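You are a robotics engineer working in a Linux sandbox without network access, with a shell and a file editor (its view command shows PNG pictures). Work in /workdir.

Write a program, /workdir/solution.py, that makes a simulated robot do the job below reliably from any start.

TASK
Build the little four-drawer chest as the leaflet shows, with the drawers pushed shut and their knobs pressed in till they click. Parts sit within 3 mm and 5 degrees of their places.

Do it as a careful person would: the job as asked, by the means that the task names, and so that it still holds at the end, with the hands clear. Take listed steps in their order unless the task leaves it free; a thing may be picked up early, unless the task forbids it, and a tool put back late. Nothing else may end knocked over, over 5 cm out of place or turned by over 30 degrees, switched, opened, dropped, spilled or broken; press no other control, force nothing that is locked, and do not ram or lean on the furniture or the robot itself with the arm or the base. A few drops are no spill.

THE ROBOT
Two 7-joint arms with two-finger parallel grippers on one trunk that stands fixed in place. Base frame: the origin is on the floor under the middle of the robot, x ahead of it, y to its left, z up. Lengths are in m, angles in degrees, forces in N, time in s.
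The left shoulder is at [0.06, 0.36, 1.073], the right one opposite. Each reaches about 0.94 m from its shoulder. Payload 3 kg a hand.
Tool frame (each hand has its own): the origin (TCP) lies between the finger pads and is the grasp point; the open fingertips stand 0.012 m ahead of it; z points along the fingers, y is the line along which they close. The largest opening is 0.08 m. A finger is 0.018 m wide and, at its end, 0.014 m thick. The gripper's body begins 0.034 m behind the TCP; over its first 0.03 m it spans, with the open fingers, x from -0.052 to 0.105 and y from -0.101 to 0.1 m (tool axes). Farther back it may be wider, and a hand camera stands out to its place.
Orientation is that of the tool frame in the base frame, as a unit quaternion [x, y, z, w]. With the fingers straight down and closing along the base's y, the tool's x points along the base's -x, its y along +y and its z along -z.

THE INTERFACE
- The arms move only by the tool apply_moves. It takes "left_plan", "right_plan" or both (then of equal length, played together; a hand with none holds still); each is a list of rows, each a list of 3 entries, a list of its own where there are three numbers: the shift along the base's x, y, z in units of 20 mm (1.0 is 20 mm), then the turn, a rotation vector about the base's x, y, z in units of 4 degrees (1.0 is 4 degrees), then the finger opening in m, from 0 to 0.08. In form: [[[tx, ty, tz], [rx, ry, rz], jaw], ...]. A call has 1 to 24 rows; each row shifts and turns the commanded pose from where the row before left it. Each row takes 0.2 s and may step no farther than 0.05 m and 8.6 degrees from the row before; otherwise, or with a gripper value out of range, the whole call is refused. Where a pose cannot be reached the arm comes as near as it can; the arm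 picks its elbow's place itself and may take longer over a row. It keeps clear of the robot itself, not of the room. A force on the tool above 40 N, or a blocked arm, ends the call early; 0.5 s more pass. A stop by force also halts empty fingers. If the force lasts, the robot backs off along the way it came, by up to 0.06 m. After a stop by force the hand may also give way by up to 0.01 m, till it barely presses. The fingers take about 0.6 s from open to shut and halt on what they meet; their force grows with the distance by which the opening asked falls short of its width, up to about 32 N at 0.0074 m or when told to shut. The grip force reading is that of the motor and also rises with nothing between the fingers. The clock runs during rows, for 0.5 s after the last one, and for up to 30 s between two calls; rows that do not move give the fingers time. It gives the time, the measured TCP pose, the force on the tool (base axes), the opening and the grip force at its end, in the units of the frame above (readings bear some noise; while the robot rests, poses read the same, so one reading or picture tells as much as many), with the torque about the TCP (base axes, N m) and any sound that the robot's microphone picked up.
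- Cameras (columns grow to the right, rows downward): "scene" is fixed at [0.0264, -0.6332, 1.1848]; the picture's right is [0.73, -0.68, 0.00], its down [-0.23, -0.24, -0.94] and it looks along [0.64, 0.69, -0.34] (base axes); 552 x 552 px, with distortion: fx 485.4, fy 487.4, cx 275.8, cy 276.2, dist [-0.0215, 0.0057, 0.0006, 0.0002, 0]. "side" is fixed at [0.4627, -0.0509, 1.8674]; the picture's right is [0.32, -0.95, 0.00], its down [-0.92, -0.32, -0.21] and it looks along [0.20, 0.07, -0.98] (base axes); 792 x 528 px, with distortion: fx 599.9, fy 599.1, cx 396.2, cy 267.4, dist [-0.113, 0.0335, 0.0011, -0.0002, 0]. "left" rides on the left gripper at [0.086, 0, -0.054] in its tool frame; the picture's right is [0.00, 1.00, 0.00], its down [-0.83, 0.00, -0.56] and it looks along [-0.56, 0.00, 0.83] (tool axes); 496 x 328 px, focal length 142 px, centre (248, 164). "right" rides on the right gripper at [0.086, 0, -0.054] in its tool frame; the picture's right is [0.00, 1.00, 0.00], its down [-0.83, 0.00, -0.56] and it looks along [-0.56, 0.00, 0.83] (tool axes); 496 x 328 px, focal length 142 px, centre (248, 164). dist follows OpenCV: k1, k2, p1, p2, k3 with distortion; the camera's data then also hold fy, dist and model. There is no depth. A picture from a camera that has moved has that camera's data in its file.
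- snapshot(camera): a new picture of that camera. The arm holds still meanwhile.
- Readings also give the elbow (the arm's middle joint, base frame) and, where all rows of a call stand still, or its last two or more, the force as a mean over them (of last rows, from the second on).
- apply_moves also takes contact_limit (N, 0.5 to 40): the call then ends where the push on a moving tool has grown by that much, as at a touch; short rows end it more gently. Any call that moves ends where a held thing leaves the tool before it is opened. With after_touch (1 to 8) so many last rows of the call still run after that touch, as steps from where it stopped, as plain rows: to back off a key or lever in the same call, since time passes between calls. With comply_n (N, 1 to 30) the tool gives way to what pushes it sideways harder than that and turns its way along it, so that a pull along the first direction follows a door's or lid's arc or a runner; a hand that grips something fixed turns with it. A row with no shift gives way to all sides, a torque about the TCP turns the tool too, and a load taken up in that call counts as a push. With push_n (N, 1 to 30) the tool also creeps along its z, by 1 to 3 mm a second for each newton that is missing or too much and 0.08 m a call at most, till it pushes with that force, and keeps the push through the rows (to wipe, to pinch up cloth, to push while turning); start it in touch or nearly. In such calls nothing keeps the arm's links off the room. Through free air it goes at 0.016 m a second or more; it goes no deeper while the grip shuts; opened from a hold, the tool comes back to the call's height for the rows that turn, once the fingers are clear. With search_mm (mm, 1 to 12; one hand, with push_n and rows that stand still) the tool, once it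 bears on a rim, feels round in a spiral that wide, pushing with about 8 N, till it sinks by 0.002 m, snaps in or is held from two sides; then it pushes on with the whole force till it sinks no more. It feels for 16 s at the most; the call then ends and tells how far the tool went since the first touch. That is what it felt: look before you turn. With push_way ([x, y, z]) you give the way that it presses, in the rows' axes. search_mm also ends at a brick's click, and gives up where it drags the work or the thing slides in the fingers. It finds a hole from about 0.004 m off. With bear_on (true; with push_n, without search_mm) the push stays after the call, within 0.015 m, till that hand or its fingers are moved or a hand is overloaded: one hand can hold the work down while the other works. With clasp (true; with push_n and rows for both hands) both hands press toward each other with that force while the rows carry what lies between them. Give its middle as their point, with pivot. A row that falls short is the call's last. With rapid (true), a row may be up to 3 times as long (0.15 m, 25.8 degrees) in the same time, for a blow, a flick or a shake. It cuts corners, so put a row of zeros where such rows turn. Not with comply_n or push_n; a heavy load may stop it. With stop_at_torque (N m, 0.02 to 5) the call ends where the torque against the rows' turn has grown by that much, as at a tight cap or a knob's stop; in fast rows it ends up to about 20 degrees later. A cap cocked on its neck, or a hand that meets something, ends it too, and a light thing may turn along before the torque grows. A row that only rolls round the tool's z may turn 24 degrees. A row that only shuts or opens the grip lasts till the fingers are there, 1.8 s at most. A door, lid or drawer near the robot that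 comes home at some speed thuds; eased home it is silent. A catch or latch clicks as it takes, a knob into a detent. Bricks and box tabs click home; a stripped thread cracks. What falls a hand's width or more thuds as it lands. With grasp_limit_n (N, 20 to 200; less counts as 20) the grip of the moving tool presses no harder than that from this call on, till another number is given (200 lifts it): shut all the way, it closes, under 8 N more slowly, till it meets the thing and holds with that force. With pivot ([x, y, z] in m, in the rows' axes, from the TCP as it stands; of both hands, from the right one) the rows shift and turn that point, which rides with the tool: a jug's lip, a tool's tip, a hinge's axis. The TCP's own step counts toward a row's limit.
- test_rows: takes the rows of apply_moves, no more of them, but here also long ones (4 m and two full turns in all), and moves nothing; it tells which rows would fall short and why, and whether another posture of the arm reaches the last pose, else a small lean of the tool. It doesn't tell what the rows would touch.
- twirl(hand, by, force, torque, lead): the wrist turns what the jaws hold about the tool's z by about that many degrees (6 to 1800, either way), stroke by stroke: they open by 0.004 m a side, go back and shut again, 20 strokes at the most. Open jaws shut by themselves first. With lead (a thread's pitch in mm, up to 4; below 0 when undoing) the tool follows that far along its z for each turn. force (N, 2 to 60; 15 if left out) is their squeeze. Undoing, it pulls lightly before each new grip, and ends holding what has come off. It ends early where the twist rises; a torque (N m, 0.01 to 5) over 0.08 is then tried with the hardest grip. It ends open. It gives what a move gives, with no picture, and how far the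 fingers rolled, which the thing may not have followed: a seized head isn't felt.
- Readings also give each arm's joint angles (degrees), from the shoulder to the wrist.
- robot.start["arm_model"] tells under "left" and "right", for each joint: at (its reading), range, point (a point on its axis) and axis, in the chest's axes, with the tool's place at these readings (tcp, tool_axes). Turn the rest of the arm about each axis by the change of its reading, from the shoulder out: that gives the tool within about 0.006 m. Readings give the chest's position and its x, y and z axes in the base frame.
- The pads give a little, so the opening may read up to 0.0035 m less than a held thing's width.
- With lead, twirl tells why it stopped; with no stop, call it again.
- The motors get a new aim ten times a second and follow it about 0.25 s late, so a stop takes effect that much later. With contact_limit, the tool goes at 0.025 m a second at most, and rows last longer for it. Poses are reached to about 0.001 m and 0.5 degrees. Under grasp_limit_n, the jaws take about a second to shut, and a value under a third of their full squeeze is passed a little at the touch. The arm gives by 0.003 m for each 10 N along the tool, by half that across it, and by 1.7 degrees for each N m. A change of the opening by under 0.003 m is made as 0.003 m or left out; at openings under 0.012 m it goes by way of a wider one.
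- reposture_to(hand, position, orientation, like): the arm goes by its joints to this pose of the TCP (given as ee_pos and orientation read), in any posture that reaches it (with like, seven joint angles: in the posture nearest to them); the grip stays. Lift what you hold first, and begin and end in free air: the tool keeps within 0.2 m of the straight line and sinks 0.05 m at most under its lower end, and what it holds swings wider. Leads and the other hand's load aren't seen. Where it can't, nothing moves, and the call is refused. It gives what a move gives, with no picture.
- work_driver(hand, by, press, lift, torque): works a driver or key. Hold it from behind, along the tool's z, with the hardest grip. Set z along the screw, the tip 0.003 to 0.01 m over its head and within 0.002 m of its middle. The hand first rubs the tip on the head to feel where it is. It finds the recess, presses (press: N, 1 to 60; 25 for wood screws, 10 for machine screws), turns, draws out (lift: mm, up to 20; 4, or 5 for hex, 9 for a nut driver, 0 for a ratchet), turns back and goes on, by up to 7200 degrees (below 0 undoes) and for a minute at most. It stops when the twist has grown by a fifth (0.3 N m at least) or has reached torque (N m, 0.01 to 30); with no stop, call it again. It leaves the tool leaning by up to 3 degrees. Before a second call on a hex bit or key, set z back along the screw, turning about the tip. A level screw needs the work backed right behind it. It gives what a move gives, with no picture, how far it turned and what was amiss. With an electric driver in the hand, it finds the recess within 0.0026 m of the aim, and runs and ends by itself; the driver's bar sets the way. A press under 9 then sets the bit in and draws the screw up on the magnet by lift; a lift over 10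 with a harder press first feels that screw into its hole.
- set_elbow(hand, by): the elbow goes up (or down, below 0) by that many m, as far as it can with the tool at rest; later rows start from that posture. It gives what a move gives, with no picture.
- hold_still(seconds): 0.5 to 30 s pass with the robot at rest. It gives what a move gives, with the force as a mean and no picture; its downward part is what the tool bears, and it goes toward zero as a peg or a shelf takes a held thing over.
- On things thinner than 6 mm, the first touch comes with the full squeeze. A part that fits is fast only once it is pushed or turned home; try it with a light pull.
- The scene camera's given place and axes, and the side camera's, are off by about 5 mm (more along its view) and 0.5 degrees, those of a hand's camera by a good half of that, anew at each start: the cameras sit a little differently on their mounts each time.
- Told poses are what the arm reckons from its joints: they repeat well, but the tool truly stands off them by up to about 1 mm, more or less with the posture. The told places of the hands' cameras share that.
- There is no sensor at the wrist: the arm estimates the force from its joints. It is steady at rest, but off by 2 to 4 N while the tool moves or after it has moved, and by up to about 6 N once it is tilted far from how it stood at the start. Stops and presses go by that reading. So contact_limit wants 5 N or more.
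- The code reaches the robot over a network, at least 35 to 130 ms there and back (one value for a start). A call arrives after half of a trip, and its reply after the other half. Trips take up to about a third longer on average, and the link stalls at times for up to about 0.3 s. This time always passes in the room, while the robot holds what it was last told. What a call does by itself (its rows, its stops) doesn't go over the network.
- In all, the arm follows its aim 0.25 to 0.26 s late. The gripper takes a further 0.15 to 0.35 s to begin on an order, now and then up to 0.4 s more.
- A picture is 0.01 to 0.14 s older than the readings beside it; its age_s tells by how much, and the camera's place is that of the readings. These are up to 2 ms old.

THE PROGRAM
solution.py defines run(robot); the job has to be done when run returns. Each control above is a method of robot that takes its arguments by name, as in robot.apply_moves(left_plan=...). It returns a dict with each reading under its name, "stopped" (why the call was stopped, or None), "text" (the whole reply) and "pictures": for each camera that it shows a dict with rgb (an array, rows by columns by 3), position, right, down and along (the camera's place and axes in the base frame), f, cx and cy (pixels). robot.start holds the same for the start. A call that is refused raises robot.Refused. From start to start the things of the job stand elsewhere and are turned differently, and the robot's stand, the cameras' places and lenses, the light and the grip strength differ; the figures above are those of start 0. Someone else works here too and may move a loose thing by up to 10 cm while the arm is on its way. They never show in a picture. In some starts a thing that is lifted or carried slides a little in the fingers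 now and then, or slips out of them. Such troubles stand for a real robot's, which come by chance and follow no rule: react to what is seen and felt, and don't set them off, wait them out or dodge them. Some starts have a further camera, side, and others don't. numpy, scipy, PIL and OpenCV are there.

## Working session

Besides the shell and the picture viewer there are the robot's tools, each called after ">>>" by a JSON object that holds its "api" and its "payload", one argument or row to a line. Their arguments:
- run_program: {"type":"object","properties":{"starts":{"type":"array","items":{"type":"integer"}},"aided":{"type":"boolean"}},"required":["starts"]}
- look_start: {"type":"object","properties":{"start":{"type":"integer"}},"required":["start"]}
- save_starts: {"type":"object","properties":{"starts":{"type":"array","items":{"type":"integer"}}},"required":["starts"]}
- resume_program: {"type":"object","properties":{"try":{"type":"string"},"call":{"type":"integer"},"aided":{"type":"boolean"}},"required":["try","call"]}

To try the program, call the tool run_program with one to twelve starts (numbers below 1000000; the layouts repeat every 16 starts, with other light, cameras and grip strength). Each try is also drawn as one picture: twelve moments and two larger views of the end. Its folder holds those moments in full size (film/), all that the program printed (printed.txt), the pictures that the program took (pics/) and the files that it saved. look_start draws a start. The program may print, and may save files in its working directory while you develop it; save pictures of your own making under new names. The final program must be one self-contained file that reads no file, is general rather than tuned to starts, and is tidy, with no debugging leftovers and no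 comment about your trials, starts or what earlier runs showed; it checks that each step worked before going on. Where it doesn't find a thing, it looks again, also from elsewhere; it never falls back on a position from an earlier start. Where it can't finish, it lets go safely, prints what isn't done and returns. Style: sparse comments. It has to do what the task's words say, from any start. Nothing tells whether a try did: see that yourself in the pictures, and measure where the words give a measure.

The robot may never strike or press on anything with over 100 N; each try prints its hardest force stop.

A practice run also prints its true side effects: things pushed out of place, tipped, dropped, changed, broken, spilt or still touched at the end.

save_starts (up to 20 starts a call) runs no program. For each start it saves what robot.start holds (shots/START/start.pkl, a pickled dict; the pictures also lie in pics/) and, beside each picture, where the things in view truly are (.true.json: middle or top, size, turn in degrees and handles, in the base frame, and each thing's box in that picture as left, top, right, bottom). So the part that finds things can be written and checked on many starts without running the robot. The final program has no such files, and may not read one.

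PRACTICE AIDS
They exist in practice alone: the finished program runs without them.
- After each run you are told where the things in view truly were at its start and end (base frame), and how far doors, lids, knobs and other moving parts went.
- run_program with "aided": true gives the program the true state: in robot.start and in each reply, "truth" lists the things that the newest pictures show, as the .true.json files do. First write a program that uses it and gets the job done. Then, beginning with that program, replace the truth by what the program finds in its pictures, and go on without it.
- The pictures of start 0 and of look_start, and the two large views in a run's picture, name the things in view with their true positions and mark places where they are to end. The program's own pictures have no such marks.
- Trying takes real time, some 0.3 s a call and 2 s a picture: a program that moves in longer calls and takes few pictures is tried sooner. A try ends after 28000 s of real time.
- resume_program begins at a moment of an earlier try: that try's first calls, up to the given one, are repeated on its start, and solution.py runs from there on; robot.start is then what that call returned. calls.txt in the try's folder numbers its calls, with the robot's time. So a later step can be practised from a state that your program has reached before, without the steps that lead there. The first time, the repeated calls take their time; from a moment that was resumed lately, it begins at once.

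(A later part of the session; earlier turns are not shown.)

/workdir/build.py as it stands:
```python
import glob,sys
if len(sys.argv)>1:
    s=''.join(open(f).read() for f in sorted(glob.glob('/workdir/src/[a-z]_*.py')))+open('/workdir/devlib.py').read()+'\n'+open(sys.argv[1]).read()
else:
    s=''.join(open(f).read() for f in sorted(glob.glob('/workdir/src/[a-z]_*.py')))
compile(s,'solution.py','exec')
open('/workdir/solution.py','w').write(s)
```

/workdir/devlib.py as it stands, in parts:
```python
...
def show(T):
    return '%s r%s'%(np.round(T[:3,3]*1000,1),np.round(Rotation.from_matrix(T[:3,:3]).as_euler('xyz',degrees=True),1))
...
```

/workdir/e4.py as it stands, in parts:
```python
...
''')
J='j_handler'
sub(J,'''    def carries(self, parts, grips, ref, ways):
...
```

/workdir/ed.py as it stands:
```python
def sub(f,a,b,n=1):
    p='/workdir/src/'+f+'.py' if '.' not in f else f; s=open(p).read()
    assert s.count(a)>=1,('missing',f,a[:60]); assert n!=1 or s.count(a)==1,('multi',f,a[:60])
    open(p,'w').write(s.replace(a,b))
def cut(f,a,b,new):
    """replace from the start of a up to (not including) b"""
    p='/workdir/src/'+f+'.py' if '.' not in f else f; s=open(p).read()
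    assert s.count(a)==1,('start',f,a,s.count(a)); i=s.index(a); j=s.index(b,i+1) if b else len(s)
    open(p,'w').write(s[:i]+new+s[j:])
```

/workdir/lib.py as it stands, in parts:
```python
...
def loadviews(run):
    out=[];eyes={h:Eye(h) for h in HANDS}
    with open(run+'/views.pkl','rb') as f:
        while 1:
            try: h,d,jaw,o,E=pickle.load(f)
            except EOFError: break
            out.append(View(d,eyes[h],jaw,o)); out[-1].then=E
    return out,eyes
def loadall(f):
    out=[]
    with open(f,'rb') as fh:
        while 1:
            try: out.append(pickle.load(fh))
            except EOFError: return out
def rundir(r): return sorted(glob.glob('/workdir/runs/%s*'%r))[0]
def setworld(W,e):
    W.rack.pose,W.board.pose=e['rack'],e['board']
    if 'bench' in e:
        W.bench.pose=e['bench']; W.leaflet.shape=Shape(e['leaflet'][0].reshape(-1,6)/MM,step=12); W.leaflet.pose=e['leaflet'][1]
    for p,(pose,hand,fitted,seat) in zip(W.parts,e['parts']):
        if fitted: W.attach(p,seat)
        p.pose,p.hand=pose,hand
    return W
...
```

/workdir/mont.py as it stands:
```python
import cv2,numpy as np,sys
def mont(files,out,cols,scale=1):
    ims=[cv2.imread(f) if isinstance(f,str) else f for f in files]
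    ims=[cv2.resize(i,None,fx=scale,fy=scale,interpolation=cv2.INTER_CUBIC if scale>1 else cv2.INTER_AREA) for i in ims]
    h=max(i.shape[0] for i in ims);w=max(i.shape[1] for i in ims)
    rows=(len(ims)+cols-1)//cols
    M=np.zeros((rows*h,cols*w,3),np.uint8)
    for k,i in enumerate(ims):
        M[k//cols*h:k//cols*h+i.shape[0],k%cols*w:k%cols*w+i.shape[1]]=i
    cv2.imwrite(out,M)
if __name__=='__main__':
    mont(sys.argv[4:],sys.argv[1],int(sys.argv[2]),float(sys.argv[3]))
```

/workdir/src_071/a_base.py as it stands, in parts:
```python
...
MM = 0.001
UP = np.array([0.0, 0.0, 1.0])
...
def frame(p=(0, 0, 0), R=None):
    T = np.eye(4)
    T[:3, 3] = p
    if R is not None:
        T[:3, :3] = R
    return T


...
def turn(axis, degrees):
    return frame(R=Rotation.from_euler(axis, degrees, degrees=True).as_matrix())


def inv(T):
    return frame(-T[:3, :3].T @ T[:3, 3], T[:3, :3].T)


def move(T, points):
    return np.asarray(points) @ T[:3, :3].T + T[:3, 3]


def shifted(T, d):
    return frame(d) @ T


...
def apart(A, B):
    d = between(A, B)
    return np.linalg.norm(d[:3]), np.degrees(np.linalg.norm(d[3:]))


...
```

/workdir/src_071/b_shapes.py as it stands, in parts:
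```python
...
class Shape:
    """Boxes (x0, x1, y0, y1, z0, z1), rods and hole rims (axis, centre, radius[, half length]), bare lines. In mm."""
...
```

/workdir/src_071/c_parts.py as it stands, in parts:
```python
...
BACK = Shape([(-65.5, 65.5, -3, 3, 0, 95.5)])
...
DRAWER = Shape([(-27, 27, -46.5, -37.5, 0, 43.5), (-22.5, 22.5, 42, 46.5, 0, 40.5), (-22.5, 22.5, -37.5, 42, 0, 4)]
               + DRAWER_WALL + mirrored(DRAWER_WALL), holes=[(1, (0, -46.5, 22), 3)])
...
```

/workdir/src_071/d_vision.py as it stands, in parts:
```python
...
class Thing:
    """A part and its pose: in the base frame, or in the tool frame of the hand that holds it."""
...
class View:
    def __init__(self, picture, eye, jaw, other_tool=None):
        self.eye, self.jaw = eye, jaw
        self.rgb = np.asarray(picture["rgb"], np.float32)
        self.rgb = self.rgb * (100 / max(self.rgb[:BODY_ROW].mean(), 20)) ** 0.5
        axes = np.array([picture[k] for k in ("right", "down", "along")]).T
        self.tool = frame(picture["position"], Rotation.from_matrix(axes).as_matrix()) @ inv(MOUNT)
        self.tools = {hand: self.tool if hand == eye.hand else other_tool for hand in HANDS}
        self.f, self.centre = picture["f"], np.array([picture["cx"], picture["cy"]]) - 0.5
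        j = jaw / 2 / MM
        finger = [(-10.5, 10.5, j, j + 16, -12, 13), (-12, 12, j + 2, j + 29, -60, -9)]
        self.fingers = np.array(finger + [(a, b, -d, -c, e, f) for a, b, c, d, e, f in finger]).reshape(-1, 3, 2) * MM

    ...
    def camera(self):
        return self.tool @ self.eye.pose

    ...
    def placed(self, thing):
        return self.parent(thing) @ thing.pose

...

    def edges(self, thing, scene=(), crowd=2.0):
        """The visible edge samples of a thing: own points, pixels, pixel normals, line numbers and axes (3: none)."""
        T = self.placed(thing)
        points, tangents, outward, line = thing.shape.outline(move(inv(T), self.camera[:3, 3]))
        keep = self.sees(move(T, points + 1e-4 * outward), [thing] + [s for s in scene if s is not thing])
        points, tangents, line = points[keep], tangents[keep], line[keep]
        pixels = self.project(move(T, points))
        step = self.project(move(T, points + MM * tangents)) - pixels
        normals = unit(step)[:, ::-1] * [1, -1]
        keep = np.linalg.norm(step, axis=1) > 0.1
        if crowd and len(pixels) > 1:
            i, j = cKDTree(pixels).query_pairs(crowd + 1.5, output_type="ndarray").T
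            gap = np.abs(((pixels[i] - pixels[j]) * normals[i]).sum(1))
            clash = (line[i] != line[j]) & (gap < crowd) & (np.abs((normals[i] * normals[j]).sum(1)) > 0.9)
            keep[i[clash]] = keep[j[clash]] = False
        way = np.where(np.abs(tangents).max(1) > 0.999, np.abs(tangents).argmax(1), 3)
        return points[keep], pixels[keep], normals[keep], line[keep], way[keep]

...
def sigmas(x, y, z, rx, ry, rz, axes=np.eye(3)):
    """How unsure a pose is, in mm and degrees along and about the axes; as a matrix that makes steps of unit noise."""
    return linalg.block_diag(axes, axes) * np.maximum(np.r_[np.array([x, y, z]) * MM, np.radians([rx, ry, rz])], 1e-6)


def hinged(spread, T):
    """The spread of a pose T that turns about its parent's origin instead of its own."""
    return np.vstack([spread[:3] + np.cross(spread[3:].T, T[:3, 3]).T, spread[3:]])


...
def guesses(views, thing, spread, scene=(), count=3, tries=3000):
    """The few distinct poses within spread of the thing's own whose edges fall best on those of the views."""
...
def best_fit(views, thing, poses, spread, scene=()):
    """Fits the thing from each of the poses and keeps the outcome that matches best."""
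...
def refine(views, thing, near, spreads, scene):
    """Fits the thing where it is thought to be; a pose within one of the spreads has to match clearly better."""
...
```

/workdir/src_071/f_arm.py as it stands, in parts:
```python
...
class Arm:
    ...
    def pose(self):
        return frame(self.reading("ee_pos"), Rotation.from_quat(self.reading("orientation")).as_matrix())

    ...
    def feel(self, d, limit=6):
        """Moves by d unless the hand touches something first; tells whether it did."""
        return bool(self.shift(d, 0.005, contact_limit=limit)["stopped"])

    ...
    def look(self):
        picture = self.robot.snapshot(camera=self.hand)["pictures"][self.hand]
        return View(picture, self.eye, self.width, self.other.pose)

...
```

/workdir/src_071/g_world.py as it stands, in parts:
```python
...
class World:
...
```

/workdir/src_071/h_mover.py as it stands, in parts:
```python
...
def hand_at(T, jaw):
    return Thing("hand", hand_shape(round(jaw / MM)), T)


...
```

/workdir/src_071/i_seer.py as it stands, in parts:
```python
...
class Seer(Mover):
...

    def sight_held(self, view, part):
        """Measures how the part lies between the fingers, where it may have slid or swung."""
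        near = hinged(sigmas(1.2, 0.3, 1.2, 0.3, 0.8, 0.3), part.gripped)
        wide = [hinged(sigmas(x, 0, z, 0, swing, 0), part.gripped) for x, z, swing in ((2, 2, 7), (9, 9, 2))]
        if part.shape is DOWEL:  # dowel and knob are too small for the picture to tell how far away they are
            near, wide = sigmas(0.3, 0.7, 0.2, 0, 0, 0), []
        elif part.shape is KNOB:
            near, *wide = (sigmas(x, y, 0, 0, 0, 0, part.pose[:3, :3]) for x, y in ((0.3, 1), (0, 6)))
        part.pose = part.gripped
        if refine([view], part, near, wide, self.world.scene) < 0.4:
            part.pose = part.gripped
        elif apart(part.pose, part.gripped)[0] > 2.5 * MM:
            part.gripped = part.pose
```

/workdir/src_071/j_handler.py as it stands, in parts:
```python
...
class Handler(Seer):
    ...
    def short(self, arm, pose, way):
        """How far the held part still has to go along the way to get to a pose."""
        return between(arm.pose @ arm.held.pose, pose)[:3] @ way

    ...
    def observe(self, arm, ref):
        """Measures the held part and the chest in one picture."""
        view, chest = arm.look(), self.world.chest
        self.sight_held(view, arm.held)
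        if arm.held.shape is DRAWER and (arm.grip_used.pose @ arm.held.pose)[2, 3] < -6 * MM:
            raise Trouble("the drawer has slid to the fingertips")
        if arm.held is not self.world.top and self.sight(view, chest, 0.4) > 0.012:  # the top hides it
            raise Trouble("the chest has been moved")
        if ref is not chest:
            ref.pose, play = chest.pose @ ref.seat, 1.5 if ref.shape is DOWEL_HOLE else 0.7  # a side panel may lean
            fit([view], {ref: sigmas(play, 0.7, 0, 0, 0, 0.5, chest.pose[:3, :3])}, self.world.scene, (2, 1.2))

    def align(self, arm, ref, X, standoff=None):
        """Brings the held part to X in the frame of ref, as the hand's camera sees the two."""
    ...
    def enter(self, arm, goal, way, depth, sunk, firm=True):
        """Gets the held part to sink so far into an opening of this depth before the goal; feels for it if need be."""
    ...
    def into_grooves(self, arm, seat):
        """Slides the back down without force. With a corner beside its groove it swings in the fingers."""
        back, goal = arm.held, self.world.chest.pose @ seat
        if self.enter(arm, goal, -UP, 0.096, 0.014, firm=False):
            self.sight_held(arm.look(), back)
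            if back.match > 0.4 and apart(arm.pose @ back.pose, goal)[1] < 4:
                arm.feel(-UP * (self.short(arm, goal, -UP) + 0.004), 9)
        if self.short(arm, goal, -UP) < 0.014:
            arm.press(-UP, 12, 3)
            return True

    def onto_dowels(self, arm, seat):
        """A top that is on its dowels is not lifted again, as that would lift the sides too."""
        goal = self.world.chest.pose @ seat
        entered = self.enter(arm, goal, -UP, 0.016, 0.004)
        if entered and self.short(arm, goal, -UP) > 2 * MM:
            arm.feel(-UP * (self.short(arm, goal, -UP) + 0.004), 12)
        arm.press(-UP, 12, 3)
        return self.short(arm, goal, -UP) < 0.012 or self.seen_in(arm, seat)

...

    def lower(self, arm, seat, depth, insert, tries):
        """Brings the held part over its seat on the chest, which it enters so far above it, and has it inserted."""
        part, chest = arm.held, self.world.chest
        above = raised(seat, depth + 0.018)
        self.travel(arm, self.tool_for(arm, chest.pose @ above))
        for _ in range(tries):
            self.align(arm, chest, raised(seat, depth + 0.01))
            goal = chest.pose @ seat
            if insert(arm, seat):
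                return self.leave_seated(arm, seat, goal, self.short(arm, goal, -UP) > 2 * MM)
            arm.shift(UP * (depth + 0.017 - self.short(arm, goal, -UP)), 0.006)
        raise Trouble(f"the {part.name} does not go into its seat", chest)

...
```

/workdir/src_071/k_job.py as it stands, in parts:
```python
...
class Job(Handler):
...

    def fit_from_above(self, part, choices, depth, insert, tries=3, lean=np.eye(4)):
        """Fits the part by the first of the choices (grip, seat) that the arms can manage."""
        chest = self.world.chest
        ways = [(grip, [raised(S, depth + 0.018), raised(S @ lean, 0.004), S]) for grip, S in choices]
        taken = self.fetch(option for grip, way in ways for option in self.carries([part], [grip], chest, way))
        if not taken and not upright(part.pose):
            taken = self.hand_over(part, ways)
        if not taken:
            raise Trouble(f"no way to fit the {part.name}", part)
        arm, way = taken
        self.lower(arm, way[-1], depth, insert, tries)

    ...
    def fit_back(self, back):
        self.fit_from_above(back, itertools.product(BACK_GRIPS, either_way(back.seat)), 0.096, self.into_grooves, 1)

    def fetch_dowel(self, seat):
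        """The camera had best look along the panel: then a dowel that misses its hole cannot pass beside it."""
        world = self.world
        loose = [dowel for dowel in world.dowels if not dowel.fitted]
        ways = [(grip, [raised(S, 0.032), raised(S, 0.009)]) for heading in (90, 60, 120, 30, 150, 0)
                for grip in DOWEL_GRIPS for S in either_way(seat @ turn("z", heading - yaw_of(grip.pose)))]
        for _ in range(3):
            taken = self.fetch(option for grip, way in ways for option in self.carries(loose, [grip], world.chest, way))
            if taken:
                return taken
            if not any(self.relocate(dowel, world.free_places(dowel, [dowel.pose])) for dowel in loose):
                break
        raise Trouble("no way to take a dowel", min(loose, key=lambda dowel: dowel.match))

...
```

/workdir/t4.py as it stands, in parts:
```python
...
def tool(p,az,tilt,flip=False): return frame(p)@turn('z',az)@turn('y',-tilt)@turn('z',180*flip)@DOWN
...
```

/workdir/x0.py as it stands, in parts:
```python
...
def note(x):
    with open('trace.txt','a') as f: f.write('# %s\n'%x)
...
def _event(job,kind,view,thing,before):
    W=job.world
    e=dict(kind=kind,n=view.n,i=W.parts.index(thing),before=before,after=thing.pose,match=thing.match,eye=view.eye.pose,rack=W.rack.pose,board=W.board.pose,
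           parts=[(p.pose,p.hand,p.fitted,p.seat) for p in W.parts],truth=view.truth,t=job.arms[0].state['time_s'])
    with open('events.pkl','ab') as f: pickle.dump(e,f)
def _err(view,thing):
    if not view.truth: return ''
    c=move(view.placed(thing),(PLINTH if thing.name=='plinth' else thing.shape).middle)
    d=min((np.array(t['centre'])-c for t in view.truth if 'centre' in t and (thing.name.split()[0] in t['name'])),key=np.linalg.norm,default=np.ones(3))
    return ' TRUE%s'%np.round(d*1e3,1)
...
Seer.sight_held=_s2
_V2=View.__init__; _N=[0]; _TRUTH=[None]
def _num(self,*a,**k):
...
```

```bash
cd /workdir; export OMP_NUM_THREADS=1; cat > g19.py <<'E'
from lib import *
import time,sys
d=rundir('071'); views,eyes=loadviews(d)
E=[e for e in loadall(d+'/events.pkl') if e['kind'] in('held','across')][2:]
def silhouette(eye):
    x,y,z=eye/MM; y=3*np.sign(y); w=[]
    for s in (-1,1):
        k=-y if s*x>65.5 else y
        w+=[((65.5*s,k,a),(65.5*s,k,a+45)) for a in (1,49)]
    for h,seen in ((0,z<0),(95.5,z>95.5)):
        k=-y if seen else y
        w+=[((a,k,h),(a+62,k,h)) for a in (-64,2)]
    return Shape(wires=w)
_e=View.edges
def meas(vs,b,scene,var,chest):
    a=vs[1]
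    View.edges=_e; c=b
    if var&1:
        c=Thing('s',silhouette(move(inv(a.placed(b)),a.camera[:3,3])),b.pose,b.hand); scene=[s for s in scene if s is not b]
    else: View.edges=lambda s,t,sc=(),crowd=0:_e(s,t,sc,0)
    if var&2: scene=list(scene)+[hand_at(a.tools[b.hand],0.006)]
    starts=[]
    for swing in (0,-10,10,-20,20,-30,30):
        c.pose=turn('y',swing)@b.gripped
        starts+=guesses([a],c,hinged(sigmas(10,0,10,0,5,0),c.pose),scene,1,1500)
    m=best_fit([a],c,starts,hinged(sigmas(2,0,2,0,2,0),b.gripped),scene)
    b.pose=c.pose
    return m
for var in (0,1,2,3):
  print('var',var)
  for e0,e1 in zip(E[::2],E[1::2]):
    out=[]
    for off in ((0,0,0),(6,0,0),(-6,0,0),(4,0,6),(-3,0,-5),(2,0,0),(-2,0,0)):
        v0,v1=views[e0['n']],views[e1['n']]; v0.eye.pose=e0['eye']; v1.eye.pose=e1['eye']
        W=setworld(World(),e0); b=W.panels[3]; b.gripped=shifted(e0['before'],np.array(off)*MM)
        t=next(t for t in e1['truth'] if t['name']=='back panel'); t0=time.time()
        m=meas([v0,v1],b,W.scene,var,W.chest)
        P=v0.placed(b); err=(np.array(t['centre'])-move(P,BACK.middle))@v0.tool[:3,:3]*1e3; tilt=np.degrees(np.arccos(min(1,P[2,2])))
        out.append('x%.1f z%.1f t%.1f m%.2f'%(err[0],err[2],tilt,m))
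    print(t['tilt'],' | '.join(out),'%.1fs'%(time.time()-t0))
E
python3 g19.py
```

```text
var 0
0 x-1.6 z1.9 t1.5 m0.71 | x-2.2 z1.4 t1.3 m0.72 | x-1.4 z2.2 t3.6 m0.65 | x-2.0 z2.0 t1.7 m0.72 | x-1.6 z2.3 t1.7 m0.72 | x-1.0 z1.3 t1.0 m0.58 | x-0.1 z-0.9 t5.8 m0.59 0.2s
10 x-1.8 z1.1 t5.4 m0.61 | x-2.0 z0.8 t5.3 m0.59 | x-1.0 z1.0 t5.3 m0.61 | x-1.8 z-1.0 t11.6 m0.53 | x-1.2 z1.3 t5.1 m0.61 | x-1.5 z0.9 t5.3 m0.60 | x-0.8 z-0.6 t11.5 m0.66 0.2s
25 x-1.0 z-0.2 t24.7 m0.71 | x-1.7 z-0.4 t24.7 m0.69 | x-0.4 z0.3 t24.6 m0.72 | x-1.3 z-0.3 t24.7 m0.69 | x1.4 z-0.3 t26.0 m0.71 | x-1.0 z-0.2 t24.9 m0.71 | x-0.5 z-0.3 t25.1 m0.74 0.2s
24 x0.3 z0.7 t23.3 m0.73 | x-1.2 z0.2 t23.5 m0.72 | x0.4 z0.7 t23.2 m0.73 | x-1.2 z0.3 t23.6 m0.72 | x0.3 z0.8 t23.5 m0.73 | x-0.7 z0.6 t23.6 m0.72 | x-0.6 z0.6 t23.5 m0.73 0.2s
var 1
0 x-1.4 z0.0 t0.0 m0.74 | x-2.3 z0.4 t0.0 m0.74 | x-2.5 z0.2 t0.0 m0.74 | x-1.7 z0.5 t0.0 m0.76 | x-0.8 z0.2 t0.0 m0.88 | x-0.9 z0.3 t3.0 m0.69 | x-0.9 z-0.1 t0.0 m0.80 0.2s
10 x-2.5 z1.1 t6.3 m0.71 | x-1.5 z1.0 t6.1 m0.71 | x0.6 z0.6 t5.9 m0.61 | x-3.7 z-1.9 t10.7 m0.66 | x-2.3 z0.8 t6.5 m0.71 | x-1.5 z1.5 t6.0 m0.66 | x-1.1 z1.4 t6.0 m0.68 0.2s
25 x-1.5 z-1.2 t25.5 m0.76 | x-3.0 z-1.5 t24.6 m0.75 | x-2.2 z-1.0 t24.4 m0.73 | x-1.8 z-1.0 t24.7 m0.74 | x-1.3 z-0.9 t25.1 m0.75 | x-4.7 z-15.3 t5.5 m0.69 | x-2.2 z-0.7 t24.0 m0.73 0.2s
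24 x-1.6 z0.8 t23.8 m1.00 | x-1.8 z0.3 t23.5 m0.97 | x-1.6 z0.2 t23.6 m0.88 | x-1.9 z0.2 t23.4 m0.97 | x-1.6 z0.1 t23.9 m0.88 | x-1.6 z0.2 t23.5 m0.91 | x-1.7 z0.1 t23.4 m0.91 0.2s
var 2
0 x-1.3 z0.8 t0.5 m0.77 | x-1.3 z1.1 t0.8 m0.77 | x-1.4 z1.0 t0.6 m0.77 | x-1.0 z0.4 t0.0 m0.74 | x-1.0 z0.5 t0.0 m0.73 | x-0.9 z1.0 t0.5 m0.78 | x-0.9 z1.0 t0.6 m0.77 0.2s
10 x-0.8 z0.4 t10.8 m0.65 | x-2.4 z-0.7 t11.3 m0.64 | x-0.8 z0.2 t11.0 m0.67 | x-2.0 z-0.9 t11.5 m0.61 | x-0.9 z-0.3 t11.3 m0.66 | x-1.2 z-0.1 t11.1 m0.64 | x-0.6 z0.5 t5.7 m0.61 0.3s
25 x-1.2 z-0.2 t24.7 m0.70 | x-0.8 z-1.4 t26.0 m0.68 | x-1.2 z-0.6 t25.0 m0.71 | x-0.5 z-0.8 t25.5 m0.63 | x-1.0 z-0.8 t25.3 m0.62 | x-1.4 z-0.3 t24.7 m0.70 | x-1.2 z-0.7 t25.0 m0.71 0.3s
24 x-0.5 z0.1 t23.7 m0.73 | x-0.7 z-0.2 t24.5 m0.74 | x0.3 z-0.3 t25.1 m0.75 | x-1.1 z0.3 t23.6 m0.72 | x-0.2 z-0.0 t23.9 m0.79 | x-0.4 z0.4 t24.1 m0.72 | x-0.3 z0.2 t23.9 m0.77 0.2s
var 3
0 x-1.0 z0.4 t0.0 m0.77 | x-2.6 z1.0 t1.0 m0.71 | x-3.4 z1.3 t4.2 m0.62 | x-2.6 z-2.6 t4.6 m0.65 | x-0.9 z0.3 t0.0 m0.82 | x-0.6 z0.2 t3.1 m0.63 | x-3.3 z-2.6 t4.9 m0.67 0.2s
10 x-4.2 z-0.8 t9.3 m0.73 | x-4.2 z-1.2 t9.7 m0.66 | x1.2 z1.9 t5.1 m0.67 | x-1.0 z0.7 t5.0 m0.67 | x-1.5 z1.7 t5.6 m0.64 | x-3.8 z-1.6 t10.3 m0.70 | x-3.4 z-1.6 t10.5 m0.66 0.2s
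25 x-2.0 z-1.2 t24.6 m0.71 | x-3.5 z-1.3 t24.2 m0.74 | x-2.3 z-1.1 t24.4 m0.74 | x-3.0 z-1.0 t24.1 m0.78 | x-3.1 z-1.7 t25.0 m0.75 | x-1.9 z-1.4 t25.0 m0.61 | x-2.0 z-0.9 t24.4 m0.74 0.2s
24 x-1.4 z0.2 t23.8 m0.85 | x-1.7 z0.2 t23.7 m0.85 | x-1.5 z-0.0 t23.9 m0.85 | x-1.8 z0.1 t23.5 m0.85 | x-1.2 z0.3 t23.2 m0.85 | x-1.5 z0.1 t23.7 m0.85 | x-0.8 z-0.0 t24.6 m0.89 0.2s
```

```bash
cd /workdir; export OMP_NUM_THREADS=1; cat > g20.py <<'E'
from lib import *
import time,sys
d=rundir('071'); views,eyes=loadviews(d)
E=[e for e in loadall(d+'/events.pkl') if e['kind'] in('held','across')][2:6]
_e=View.edges
def meas(vs,b,scene,var):
    a=vs[1]
    View.edges=lambda s,t,sc=(),crowd=0:_e(s,t,sc,0)
    scene=list(scene)+[hand_at(a.tools[b.hand],0.006)]
    g=b.gripped
    near=hinged(sigmas(1.2,0,1.2,0,.8,0),g)
    m0=best_fit([a],b,[g],near,scene); p0=b.pose; b.pose=g
    S=hinged(sigmas(10,0,10,0,[2,12,12][var],0),g)
    m=best_fit([a],b,guesses([a],b,S,scene,[3,3,6][var],[3000,3000,8000][var]),near,scene)
    return m0,apart(p0,g)[0],m
for var in (0,1,2):
  print('var',var)
  for e0,e1 in zip(E[::2],E[1::2]):
    out=[]
    for off in ((0,0,0),(6,0,0),(-6,0,0),(4,0,6),(-3,0,-5),(3,0,0),(-3,0,0)):
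        v0,v1=views[e0['n']],views[e1['n']]; v0.eye.pose=e0['eye']; v1.eye.pose=e1['eye']
        W=setworld(World(),e0); b=W.panels[3]; b.gripped=shifted(e0['before'],np.array(off)*MM)
        t=next(t for t in e1['truth'] if t['name']=='back panel'); t0=time.time()
        m0,d0,m=meas([v0,v1],b,W.scene,var)
        P=v0.placed(b); err=(np.array(t['centre'])-move(P,BACK.middle))@v0.tool[:3,:3]*1e3; tilt=np.degrees(np.arccos(min(1,P[2,2])))
        out.append('(%.2f %.1f) x%.1f z%.1f t%.0f m%.2f'%(m0,d0*1e3,err[0],err[2],tilt,m))
    print(t['tilt'],' | '.join(out),'%.1fs'%(time.time()-t0))
E
python3 g20.py
```

```text
var 0
0 (0.69 0.5) x-2.0 z1.2 t1 m0.81 | (0.47 0.8) x-2.4 z0.7 t0 m0.78 | (0.30 0.6) x-2.0 z0.8 t0 m0.77 | (0.44 1.2) x-1.8 z0.8 t1 m0.77 | (0.68 2.3) x-2.2 z1.1 t1 m0.81 | (0.67 1.2) x-1.7 z0.7 t1 m0.74 | (0.64 1.0) x-1.9 z0.8 t0 m0.79 0.1s
10 (0.34 0.3) x-1.2 z-3.8 t3 m0.50 | (0.18 0.3) x-2.0 z3.8 t3 m0.52 | (0.31 0.7) x-0.8 z-2.7 t2 m0.51 | (0.17 0.2) x-0.6 z-2.5 t2 m0.52 | (0.32 0.6) x-1.3 z5.1 t2 m0.54 | (0.26 0.5) x-1.1 z-0.6 t3 m0.48 | (0.34 1.1) x0.7 z2.0 t2 m0.53 0.1s
var 1
0 (0.69 0.5) x-2.0 z0.7 t0 m0.76 | (0.47 0.8) x-1.1 z0.8 t1 m0.75 | (0.30 0.6) x-1.8 z1.4 t1 m0.80 | (0.44 1.2) x-2.8 z0.8 t1 m0.77 | (0.68 2.3) x-1.8 z0.2 t0 m0.74 | (0.67 1.2) x-2.3 z0.6 t0 m0.76 | (0.64 1.0) x-2.3 z1.3 t1 m0.82 0.1s
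10 (0.34 0.3) x-0.4 z-0.4 t11 m0.71 | (0.18 0.3) x-0.4 z-1.5 t12 m0.69 | (0.31 0.7) x-0.7 z-1.2 t12 m0.69 | (0.17 0.2) x-0.1 z-1.8 t12 m0.69 | (0.32 0.6) x-1.4 z-0.8 t12 m0.66 | (0.26 0.5) x-2.3 z0.9 t9 m0.66 | (0.34 1.1) x-3.2 z1.0 t9 m0.66 0.1s
var 2
0 (0.69 0.5) x-2.0 z0.7 t0 m0.76 | (0.47 0.8) x-2.0 z1.1 t0 m0.82 | (0.30 0.6) x-0.8 z1.4 t0 m0.77 | (0.44 1.2) x-1.8 z1.0 t1 m0.77 | (0.68 2.3) x-0.4 z1.9 t2 m0.75 | (0.67 1.2) x-1.8 z1.6 t1 m0.76 | (0.64 1.0) x-1.7 z1.7 t2 m0.79 0.2s
10 (0.34 0.3) x-0.4 z-0.4 t11 m0.71 | (0.18 0.3) x-1.0 z-2.0 t12 m0.69 | (0.31 0.7) x-0.1 z0.1 t11 m0.73 | (0.17 0.2) x0.1 z0.5 t11 m0.71 | (0.32 0.6) x-0.2 z-1.5 t12 m0.69 | (0.26 0.5) x-0.2 z0.4 t11 m0.71 | (0.34 1.1) x-0.6 z-1.3 t12 m0.68 0.2s
```

```bash
cd /workdir; grep -n "\.edges(" src/*.py; grep -n "def scene" -A6 src/g_world.py; cat ed.py; cat h1.py; cat xr.py; cat src/f_arm.py
```

```text
src/d_vision.py:166:            points, pixels, normals, line, way = view.edges(thing, scene)
src/d_vision.py:222:        points, _, normals, line, _ = view.edges(thing, scene, crowd=0)
43:    def scene(self):
44-        """Everything with a known pose that can hide something."""
45-        return [t for t in [self.rack, self.board] + self.parts if t.pose is not None]
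46-
47-    @property
48-    def fitted(self):
49-        return [part for part in self.parts if part.fitted]
def sub(f,a,b,n=1):
    p='/workdir/src/'+f+'.py' if '.' not in f else f; s=open(p).read()
    assert s.count(a)>=1,('missing',f,a[:60]); assert n!=1 or s.count(a)==1,('multi',f,a[:60])
    open(p,'w').write(s.replace(a,b))
def cut(f,a,b,new):
    """replace from the start of a up to (not including) b"""
    p='/workdir/src/'+f+'.py' if '.' not in f else f; s=open(p).read()
    assert s.count(a)==1,('start',f,a,s.count(a)); i=s.index(a); j=s.index(b,i+1) if b else len(s)
    open(p,'w').write(s[:i]+new+s[j:])
def _ig2(self,arm,seat):
    b=arm.held; goal=self.world.chest.pose@seat
    def st(tag):
        v=arm.look(); t=[t for t in v.truth if t['name']=='back panel'][0]
        print(tag,np.round(arm.force,1),np.round(arm.reading('torque')@arm.pose[:3,:3],2),t['tilt'],np.round(arm.pose[2,3]*1e3))
    for dx in (0,1,-1,1.8,2.6,4):
        print('dx',dx)
        g=goal@mm(dx*np.sign((inv(goal)@arm.pose)[0,3])*-1,0,0)
        self.advance(arm,raised(g,0.099)); st(' above')
        for s in (0.090,0.084,0.078):
            self.advance(arm,raised(g,s)); st(' in')
        arm.go(self.tool_for(arm,raised(g,0.106)),pace=0.006)
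        if [t for t in arm.look().truth if t['name']=='back panel'][0]['tilt']>2: break
    raise SystemError
Handler.into_grooves=_ig2
"""xr.py RUN K [hooks.py] [last]: builds a solution that resumes at step K of RUN; prints the call number"""
import sys,glob,pickle,os,numpy as np
d=sorted(glob.glob('/workdir/runs/%s*'%sys.argv[1]))[0]; E=[]
with open(d+'/checks.pkl','rb') as f:
    while 1:
        try: E.append(pickle.load(f))
        except EOFError: break
calls=[(int(l.split()[0]),float(l.split()[1])) for l in open(d+'/calls.txt') if l.split() and l.split()[0].isdigit() and 'test_rows' not in l and 'snapshot' not in l]
call=lambda e:max(n for n,t in calls if t<=e['t']+0.06)
if len(sys.argv)<3: print(' '.join('%d:%s@%d'%(e['k'],e['name'],call(e)) for e in E)); sys.exit()
e=next(e for e in E if e['k']==int(sys.argv[2])); last=int(sys.argv[4]) if len(sys.argv)>4 else 99
s=open('x0.py').read()+'''
_E=pickle.loads(%r); _SKIP[0]=_E['k']-1
_J2=Job.__init__
class _Done(Exception): pass
def _j2(self,r):
    r.start.setdefault('pictures',{})
    for h in HANDS:
        if h not in r.start['pictures']: r.start['pictures'][h]=r.snapshot(camera=h)['pictures'][h]
    _J2(self,r); W=self.world; e=_E
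    W.rack.pose,W.board.pose,W.bench.pose=e['rack'],e['board'],e['bench']; W.leaflet.shape=Shape(e['leaflet'][0].reshape(-1,6)/MM,step=12); W.leaflet.pose=e['leaflet'][1]
    for p,(pose,hand,fitted,seat),more in zip(W.parts,e['parts'],e['more']):
        if fitted: W.attach(p,seat)
        p.pose,p.hand=pose,hand; p.origin,p.colours,p.match,p.count=more
    self.station=e['station']
    for a,jaw,X in zip(self.arms,e['jaws'],e['eyes']):
        a.jaw=jaw; a.eye.pose=X
        if e['steadying']==a.hand: self.steadying=a
Job.__init__=_j2
Job.choose_station=lambda self:None
_att0=Job.attempt
def _att2(self,step,*a):
    if _K[0]>=%d: raise SystemError('done')
    _att0(self,step,*a)
Job.attempt=_att2
'''%(pickle.dumps(e),last)
if len(sys.argv)>3 and sys.argv[3]!='-': s+=open(sys.argv[3]).read()
open('/tmp/exp.py','w').write(s); os.system('python3 build.py /tmp/exp.py'); print(d.split('/')[-1],'call',call(e),e['name'])

# ---------------------------------------------------------------- arms

OPEN = 0.08
DOWN = np.diag([-1.0, 1.0, -1.0, 1.0])
NICHE = (-0.59, 0.51)  # the bench's y at which an arm's joints meet the walls


class Trouble(Exception):
    """A step went wrong; missing is the part that has to be looked for again, if any."""

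    def __init__(self, message, missing=None):
        super().__init__(message)
        self.missing = missing


def tool_at(p, heading, tilt=0, flip=False):
    """Fingers down, leaning by tilt toward heading; the camera is behind them, or ahead if flipped."""
    return frame(p) @ turn("z", heading) @ turn("y", -tilt) @ turn("z", 180 * flip) @ DOWN


def raised(T, dz):
    return shifted(T, UP * dz)


def at_height(T, z):
    return raised(T, z - T[2, 3])


def sampled(poses, length, degrees):
    """The poses with more of them in between, at most so far apart."""
    dense = [poses[0]]
    for A, B in zip(poses, poses[1:]):
        off, angle = apart(A, B)
        count, d = int(np.ceil(max(off / length, angle / degrees))), between(A, B)
        dense += [nudged(A, d * (i + 1) / count) for i in range(count)]
    return dense


class Arm:
    def __init__(self, robot, hand, state, bench):
        self.robot, self.hand, self.state, self.bench = robot, hand, state, bench
        chest = frame(state["chest position"], np.array(state["chest axes"]).T)
        self.chain = Chain(state["arm_model"][hand], chest)
        self.eye = Eye(hand)
        self.jaw = OPEN
        self.other = self.held = self.grip_used = None
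        self.clicks = 0
        self.aim = self.pose

    def reading(self, name):
        return np.array(self.state[f"{self.hand}_{name}"])

    @property
    def pose(self):
        return frame(self.reading("ee_pos"), Rotation.from_quat(self.reading("orientation")).as_matrix())

    @property
    def force(self):
        return self.reading("wrist_force")

    @property
    def width(self):
        return float(self.reading("gripper_width"))

    @property
    def joints(self):
        return np.radians(self.reading("joint angles"))

    def call(self, control, **arguments):
        try:
            reply = getattr(self.robot, control)(**arguments)
        except self.robot.Refused as refusal:
            self.aim = self.pose
            raise Trouble(f"the robot refused a move: {refusal}")
        self.state.update(reply)
        off, angle = apart(self.aim, self.pose)
        if reply["stopped"] or "push_n" in arguments or off > 1.3 * MM or angle > 0.7:
            self.aim = self.pose
        self.clicks += bool(re.search("heard:.*(snap|click)", reply["text"]))
        if self.held and ("left the tool" in (reply["stopped"] or "") or self.width < 2 * MM):
            part, self.held = self.held, None
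            part.pose, part.hand = self.pose @ part.pose, None
            raise Trouble(f"the {part.name} slipped out of the fingers", part)
        return reply

    def row(self, step):
        return [[float(v) / 0.02 for v in step[:3]], [float(v) / 4 for v in np.degrees(step[3:])], float(self.jaw)]

    def leeway(self, q):
        """For postures (n, 7): how far the arm is from the walls."""
        y = move(inv(self.bench.pose), self.chain.forward(q)[2][:, 2:])[..., 1]
        return np.minimum(y - NICHE[0], NICHE[1] - y).min(1)

    def safe_rows(self, steps):
        """How many of the steps can be played without the elbow drifting to a wall."""
        q, T, doubt = self.joints[None], self.aim, 0
        for count, step in enumerate(steps):
            if step.any():
                T, before = nudged(T, step), self.leeway(q)[0]
                q = self.chain.solve(T, q, 3)[0]
                drift = 0.1 if self.chain.margin(q)[0] > 12 else 0.6
                doubt += drift * np.linalg.norm(step * (1, 1, 1, 0.25, 0.25, 0.25))
                if self.leeway(q)[0] < min(doubt, before - 0.5 * MM):
                    return count
        return len(steps)

    def play(self, steps, **options):
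        steps, start = steps or [np.zeros(6)], self.aim
        while steps:
            count = self.safe_rows(steps[:24])
            if count < min(3, len(steps)):
                self.call("set_elbow", hand=self.hand, by=0.25)
                count = self.safe_rows(steps[:24])
            if not count:
                raise Trouble(f"the {self.hand} elbow is too near the wall")
            rows, steps = steps[:count], steps[count:]
            self.aim = functools.reduce(nudged, rows, self.aim)
            reply = self.call("apply_moves", **{self.hand + "_plan": [self.row(step) for step in rows]}, **options)
            if reply["stopped"]:
                break
        if apart(start, self.aim)[0] > 0.03:
            self.aim = nudged(self.aim, between(self.aim, self.pose) / 2)
        return reply

    def steps(self, poses, pace):
        """Eased steps through the poses, each at most pace long."""
        steps, here = [], self.aim
        for T in poses:
            d, here = between(here, T), T
            size = max(np.linalg.norm(d[:3]) / pace, np.degrees(np.linalg.norm(d[3:])) / 8)
            if size < 1e-3 and len(poses) > 1:
                continue
            share = np.ones(max(1, int(np.ceil(size))))
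            if len(share) > 1:
                share = np.r_[0.35, share[1:], 0.65, 0.25]
            steps += [d * s for s in share / share.sum()] + [np.zeros(6)] * int(size > 1)
        return steps

    def go(self, *poses, pace=0.04, jaw=None, **options):
        if jaw is not None:
            self.jaw = jaw
        for way in (poses, poses[-1:]):
            reply = self.play(self.steps(way, pace), **options)
            off, angle = apart(self.pose, poses[-1])
            if reply["stopped"] or off > 0.01 or off < 1.3 * MM and angle < 0.7:
                break
        return reply

    def shift(self, d, pace=0.015, **options):
        rows = max(1, int(np.ceil(np.linalg.norm(d) / pace)))
        return self.play([np.r_[d / rows, 0, 0, 0]] * rows, **options)

    def feel(self, d, limit=6):
        """Moves by d unless the hand touches something first; tells whether it did."""
        return bool(self.shift(d, 0.005, contact_limit=limit)["stopped"])

    def press(self, way, force, rows=4, **options):
        self.rest(rows, push_n=force, push_way=[float(v) for v in way], **options)

    def rest(self, rows=2, **options):
        return self.play([np.zeros(6)] * rows, **options)

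    def grip(self, jaw, **options):
        self.jaw = jaw
        self.rest(1, **options)
        return self.width

    def look(self):
        picture = self.robot.snapshot(camera=self.hand)["pictures"][self.hand]
        return View(picture, self.eye, self.width, self.other.pose)

    def raise_elbow(self):
        """Brings the elbow back up if it has drifted to one side."""
        if self.chain.swing(self.chain.forward(self.joints[None])[2])[0] > 0.09:
            self.call("set_elbow", hand=self.hand, by=0.25)

    def can_follow(self, *poses):
        chain = (self.aim,) + poses
        length = sum(apart(A, B)[0] for A, B in zip(chain, poses))
        chain = sampled(chain, max(length / (23 - len(poses)), 0.012), 180) + [chain[-1]]
        rows = [self.row(between(A, B)) for A, B in zip(chain, chain[1:])]
        try:
            return "fall short" not in self.robot.test_rows(**{self.hand + "_plan": rows})["text"]
        except self.robot.Refused:
            return False

    def reposture(self, T, like):
        return self.call("reposture_to", hand=self.hand, position=T[:3, 3].tolist(),
                         orientation=Rotation.from_matrix(T[:3, :3]).as_quat().tolist(), like=np.degrees(like).tolist())


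def make_arms(robot, bench):
    state = dict(robot.start)
    left, right = (Arm(robot, hand, state, bench) for hand in HANDS)
    left.other, right.other = right, left
    return left, right
```

```bash
cd /workdir; export OMP_NUM_THREADS=1; cat > /tmp/e.py <<'E'
from ed import *
sub('d_vision','''        self.eye, self.jaw = eye, jaw
''','''        self.eye, self.jaw = eye, jaw
        self.crowd = 2.0  # edges that show closer together than so many pixels are left out of fits
''')
sub('d_vision','def edges(self, thing, scene=(), crowd=2.0):','def edges(self, thing, scene, crowd):')
sub('d_vision','view.edges(thing, scene)','view.edges(thing, scene, view.crowd)')
sub('i_seer','''    def sight_held(self, view, part):''','''    def back_has_shifted(self, arm):
        """Its own hand sees the held back edge on; the other hand's camera tells if it has slid or swung."""
        back, view, scene = arm.held, arm.other.look(), self.world.scene + [hand_at(arm.pose, arm.width)]
        near, wide = (hinged(sigmas(s, 0, s, 0, swing, 0), back.gripped) for s, swing in ((1.2, 0.8), (10, 12)))
        view.crowd = 0
        unmoved = best_fit([view], back, [back.gripped], near, scene)
        match = best_fit([view], back, guesses([view], back, wide, scene, 6, 8000), near, scene)
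        off, angle = apart(back.pose @ frame(BACK.middle), back.gripped @ frame(BACK.middle))
        moved = match > max(unmoved + 0.1, 0.55) and (off > 3 * MM or angle > 4)
        back.pose = back.gripped = back.pose if moved else back.gripped
        return moved

    def sight_held(self, view, part):''')
sub('i_seer','''        part.pose = part.gripped
        if refine([view], part, near, wide, self.world.scene) < 0.4:''','''        part.pose = part.gripped
        if refine([view], part, near, wide * (part.shape is not BACK), self.world.scene) < 0.4:''')
sub('j_handler','''        self.sight_held(view, arm.held)
        if arm.held.shape is DRAWER''','''        if arm.held.shape is BACK:
            self.back_has_shifted(arm)
        self.sight_held(view, arm.held)
        if arm.held.shape is DRAWER''')
cut('j_handler','''        back, goal = arm.held, self.world.chest.pose @ seat
''','''        if self.short(arm, goal, -UP) < 0.014:''','''        goal = self.world.chest.pose @ seat
        if self.enter(arm, goal, -UP, 0.096, 0.014, firm=False) and not self.back_has_shifted(arm):
            arm.feel(-UP * (self.short(arm, goal, -UP) + 0.004), 9)
''')
sub('k_job','0.096, self.into_grooves, 1)','0.096, self.into_grooves)')
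sub('k_job','def fit_from_above(self, part, choices, depth, insert, tries=3, lean=np.eye(4)):','def fit_from_above(self, part, choices, depth, insert, lean=np.eye(4)):')
sub('k_job','self.lower(arm, way[-1], depth, insert, tries)','self.lower(arm, way[-1], depth, insert)')
sub('j_handler','def lower(self, arm, seat, depth, insert, tries):','def lower(self, arm, seat, depth, insert):')
sub('j_handler','''        for _ in range(tries):
            self.align(arm, chest''','''        for _ in range(3):
            self.align(arm, chest''')
sub('x0.py','''_V2=View.__init__''','''_bs=Seer.back_has_shifted
def _s4(self,arm):
    b=arm.held.gripped; r=_bs(self,arm); view=_V[0]; part=arm.held
    note('across v%d %s m%.2f off %s%s'%(view.n,r,part.match,show(arm.grip_used.pose@part.pose),_err(view,part))); _event(self,'across',view,part,b); return r
Seer.back_has_shifted=_s4
_V2=View.__init__''')
E
python3 /tmp/e.py; cat > h3.py <<'E'
# the back's place in the fingers is made wrong after the grasp
_lo=Handler.lower
def _lo2(self,arm,seat,*a):
    b=arm.held
    if b.shape is BACK:
        far=np.sign(move(b.pose,BACK.middle)[0])
        b.pose=b.gripped=shifted(b.gripped,np.array([-far*6,0,-4])*MM)
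    _lo(self,arm,seat,*a)
Handler.lower=_lo2
E
python3 xr.py 067_start90 7 h3.py 7; sed -n 1,60p mock.py
```

```text
067_start90 call 211 fit_back
"""kinematic mock: perfect perception, own IK. python3 mock.py starts..."""
from lib import *
import sys,time
from tab2 import truth
class Refused(Exception): pass
class Fake:
    Refused=Refused
    def __init__(s,n):
        s.start=pickle.load(open(f'shots/{n}/start.pkl','rb')); st=s.start
        chest=frame(st['chest position'],np.array(st['chest axes']).T)
        s.ch={h:Chain(st['arm_model'][h],chest) for h in HANDS}; s.q={h:np.radians(st[h+'_joint angles']) for h in HANDS}
        s.T={h:frame(st[h+'_ee_pos'],Rotation.from_quat(st[h+'_orientation']).as_matrix()) for h in HANDS}; s.w={h:0.08 for h in HANDS}; s.t=0; s.log=[]; s.rep=0
    def follow(s,h,plan,fine):
        T,q=s.T[h],s.q[h][None]; ok=True
        for r in plan:
            B=nudged(T,np.r_[np.array(r[0])*0.02,np.radians(r[1])*4])
            if fine: assert np.linalg.norm(r[0])<=2.5001 and np.linalg.norm(r[1])<=2.1501,r
            for X in sampled([T,B],0.05,12)[1:]:
                q,re_,_=s.ch[h].solve(X,q,5)
                if not re_[0] or s.ch[h].margin(q)[0]<8: q,re_,_=s.ch[h].solve(X,q,40)
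                ok&=bool(re_[0])
            T=B
        return T,q[0],ok
    def reply(s,text=''):
        d={'stopped':None,'text':text,'time_s':s.t}
        for h in HANDS: d.update({h+'_ee_pos':s.T[h][:3,3],h+'_orientation':Rotation.from_matrix(s.T[h][:3,:3]).as_quat(),h+'_joint angles':np.degrees(s.q[h]),h+'_gripper_width':s.w[h]})
        return d
    def apply_moves(s,**k):
        h='left' if 'left_plan' in k else 'right'; plan=k[h+'_plan']; assert 0<len(plan)<=24
        if 'contact_limit' in k and s.stop: plan=[[list(np.array(r[0])*s.stop),r[1],r[2]] for r in plan]
        s.T[h],s.q[h],ok=s.follow(h,plan,True); s.t+=0.2*len(plan)+0.6
        if not ok: print('   !short',h,show(s.T[h]),np.degrees(s.q[h]).round())
        s.w[h]=max(plan[-1][2],s.width.get(h,0))
        return s.reply('heard: snap' if k.get('push_n',0)>=12 else '')
    width={}; stop=None
    def test_rows(s,**k):
        h='left' if 'left_plan' in k else 'right'; assert len(k[h+'_plan'])<=24
        return {'text':'' if s.follow(h,k[h+'_plan'],False)[2] else 'fall short'}
    def set_elbow(s,hand,by):
        q=s.q[hand].copy(); q[2]*=0.3; q2,ok,_=s.ch[hand].solve(s.T[hand],q[None],30)
        if ok[0]: s.q[hand]=q2[0]
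        return s.reply()
    def reposture_to(s,hand,position,orientation,like):
        T=frame(position,Rotation.from_quat(orientation).as_matrix()); q,ok,_=s.ch[hand].solve(T,np.radians([like]),40)
        if not ok[0]: raise Refused()
        s.T[hand],s.q[hand]=T,q[0]; s.t+=4; s.rep+=1
        return s.reply()
def layout(n):
    th=truth_things(truth(n%16)+truth(n%16+16) if n%16<6 else truth(n%16)); W={}
    for t in th:
        if not any(apart(t.pose,o.pose)[0]<0.004 for o in W.get(t.shape,[])): W.setdefault(t.shape,[]).append(t)
    return W
EDGE={3,7,8,9,11,13,15}
class MockJob(Job):
    def find_bench(s):
        w=s.world; L=layout(s.n); Rb=turn('z',-45 if s.n%16==1 else 0)
        w.rack.pose=L[BACK][0].pose@inv(w.panels[3].home)
        ds=L[DRAWER]; M=ds[0].pose; M=min(ds,key=lambda t:(inv(M)@t.pose)[0,3]).pose; w.board.pose=M@inv(w.drawers[0].home)
        y=move(inv(Rb),(w.rack.pose[:3,3]+w.board.pose[:3,3])/2)[1]
        w.bench.pose=Rb@frame((0.595 if s.n%16 in EDGE else 0.545,y,0.74))
```

>>> {"api": "resume_program", "payload": {
  "try": "067_start90",
  "call": 211,
  "aided": true
}}

```text
start 90: the program ran to its end; ended at 330 s after 44 calls; force stops 0; side effects: none; picture: runs/072_start90/film.png
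truly, at the start (base frame, m): chest plinth middle [0.716, 0.089, 0.751], turned -8.0 degrees; left side panel middle [0.638, 0.462, 0.801], turned -90.0 degrees; right side panel middle [0.638, 0.338, 0.801], turned -90.0 degrees; middle panel middle [0.635, 0.4, 0.801], turned -90.0 degrees; back panel middle [0.65, 0.26, 0.797], turned 0.0 degrees; dowel middle [0.628, 0.207, 0.755], turned 138.0 degrees; dowel middle [0.733, 0.267, 0.764], turned 92.0 degrees; chest top middle [0.823, 0.345, 0.768], turned -179.0 degrees; small drawer middle [0.782, -0.071, 0.771], turned -90.0 degrees; small drawer middle [0.782, -0.144, 0.771], turned -90.0 degrees; small drawer middle [0.782, -0.217, 0.771], turned -90.0 degrees; small drawer middle [0.782, -0.29, 0.771], turned -90.0 degrees; drawer knob middle [0.656, -0.07, 0.758], turned -90.0 degrees; drawer knob middle [0.656, -0.143, 0.758], turned -90.0 degrees; drawer knob middle [0.656, -0.216, 0.758], turned -90.0 degrees; drawer knob middle [0.656, -0.289, 0.758], turned -90.0 degrees
truly, at the end (base frame, m): chest plinth middle [0.677, 0.121, 0.751], turned -90.0 degrees; left side panel middle [0.68, 0.185, 0.806], turned -90.0 degrees; right side panel middle [0.679, 0.056, 0.806], turned -90.0 degrees; middle panel middle [0.673, 0.121, 0.806], turned -90.0 degrees; back panel middle [0.724, 0.12, 0.81], turned -90.0 degrees; dowel middle [0.592, -0.057, 0.755], turned 138.0 degrees; dowel middle [0.733, 0.267, 0.764], turned 92.0 degrees; chest top middle [0.823, 0.345, 0.768], turned -179.0 degrees; small drawer middle [0.782, -0.071, 0.771], turned -90.0 degrees; small drawer middle [0.782, -0.144, 0.771], turned -90.0 degrees; small drawer middle [0.782, -0.217, 0.771], turned -90.0 degrees; small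 drawer middle [0.782, -0.29, 0.771], turned -90.0 degrees; drawer knob middle [0.656, -0.07, 0.758], turned -90.0 degrees; drawer knob middle [0.656, -0.143, 0.758], turned -90.0 degrees; drawer knob middle [0.656, -0.216, 0.758], turned -90.0 degrees; drawer knob middle [0.656, -0.289, 0.758], turned -90.0 degrees
bac330
```

```bash
cd /workdir; export OMP_NUM_THREADS=1; grep -E "across|held|sight" runs/072*/trace.txt | cut -c1-150; cat > h4.py <<'E'
# as h3, and the first alignment doesn't get the view across
exec(open('h3.py').read()) if False else None
_lo=Handler.lower
def _lo2(self,arm,seat,*a):
    b=arm.held
    if b.shape is BACK:
        far=np.sign(move(b.pose,BACK.middle)[0])
        b.pose=b.gripped=shifted(b.gripped,np.array([-far*6,0,0])*MM)
    _lo(self,arm,seat,*a)
Handler.lower=_lo2
_al=Handler.align; _first=[1]
def _al2(self,arm,*a):
    if _first: 
        _first.pop(); self.back_has_shifted=lambda arm:False; self.sight_held=lambda v,p:None
        _al(self,arm,*a); del self.back_has_shifted, self.sight_held
    else: _al(self,arm,*a)
Handler.align=_al2
E
sed -i 2d h4.py; python3 xr.py 067_start91 7 h4.py 7
```

```text
# sight v3 back panel m0.92 [650.2 260.4 747.9] r[-0.  -0.  -0.1] TRUE[-0.2 -0.4  1.3]
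# sight v4 back panel m0.76 [650.1 260.6 747.8] r[-0.  -0.  -0.4] TRUE[-0.1 -0.6  1.4]
# across v6 True m0.69 off [1.5 0.  3.6] r[-0.  -1.4  0. ] TRUE[-0.4  0.5 -1.9]
# held v5 back panel m1.00 off [-0.1 -0.2  2.7] r[ 0.1 -0.7  0.1] TRUE[-0.1 -1.3 -1.2]
# sight v5 plinth m0.92 [677.8 120.8 739. ] r[ -0.    0.  -90.3] TRUE[-0.8  0.2  1. ]
# across v8 False m0.64 off [1.5 0.  3.6] r[-0.  -1.4  0. ] TRUE[-0.2  0.7 -1.7]
# held v7 back panel m1.00 off [-0.1 -0.2  2.7] r[ 0.1 -0.7  0.1] TRUE[ 0.  -1.  -1.3]
# sight v7 plinth m0.89 [677.8 120.6 739. ] r[ -0.    0.  -90.4] TRUE[-0.8  0.4  1. ]
# across v9 False m0.60 off [-0.1 -0.2  2.7] r[ 0.1 -0.7  0.1] TRUE[ 0.3 -0.2 -1.6]
# sight v10 plinth m0.80 [676.7 120.5 739. ] r[ -0.    0.  -90.4] TRUE[0.3 0.5 1. ]
067_start91 call 233 fit_back
```

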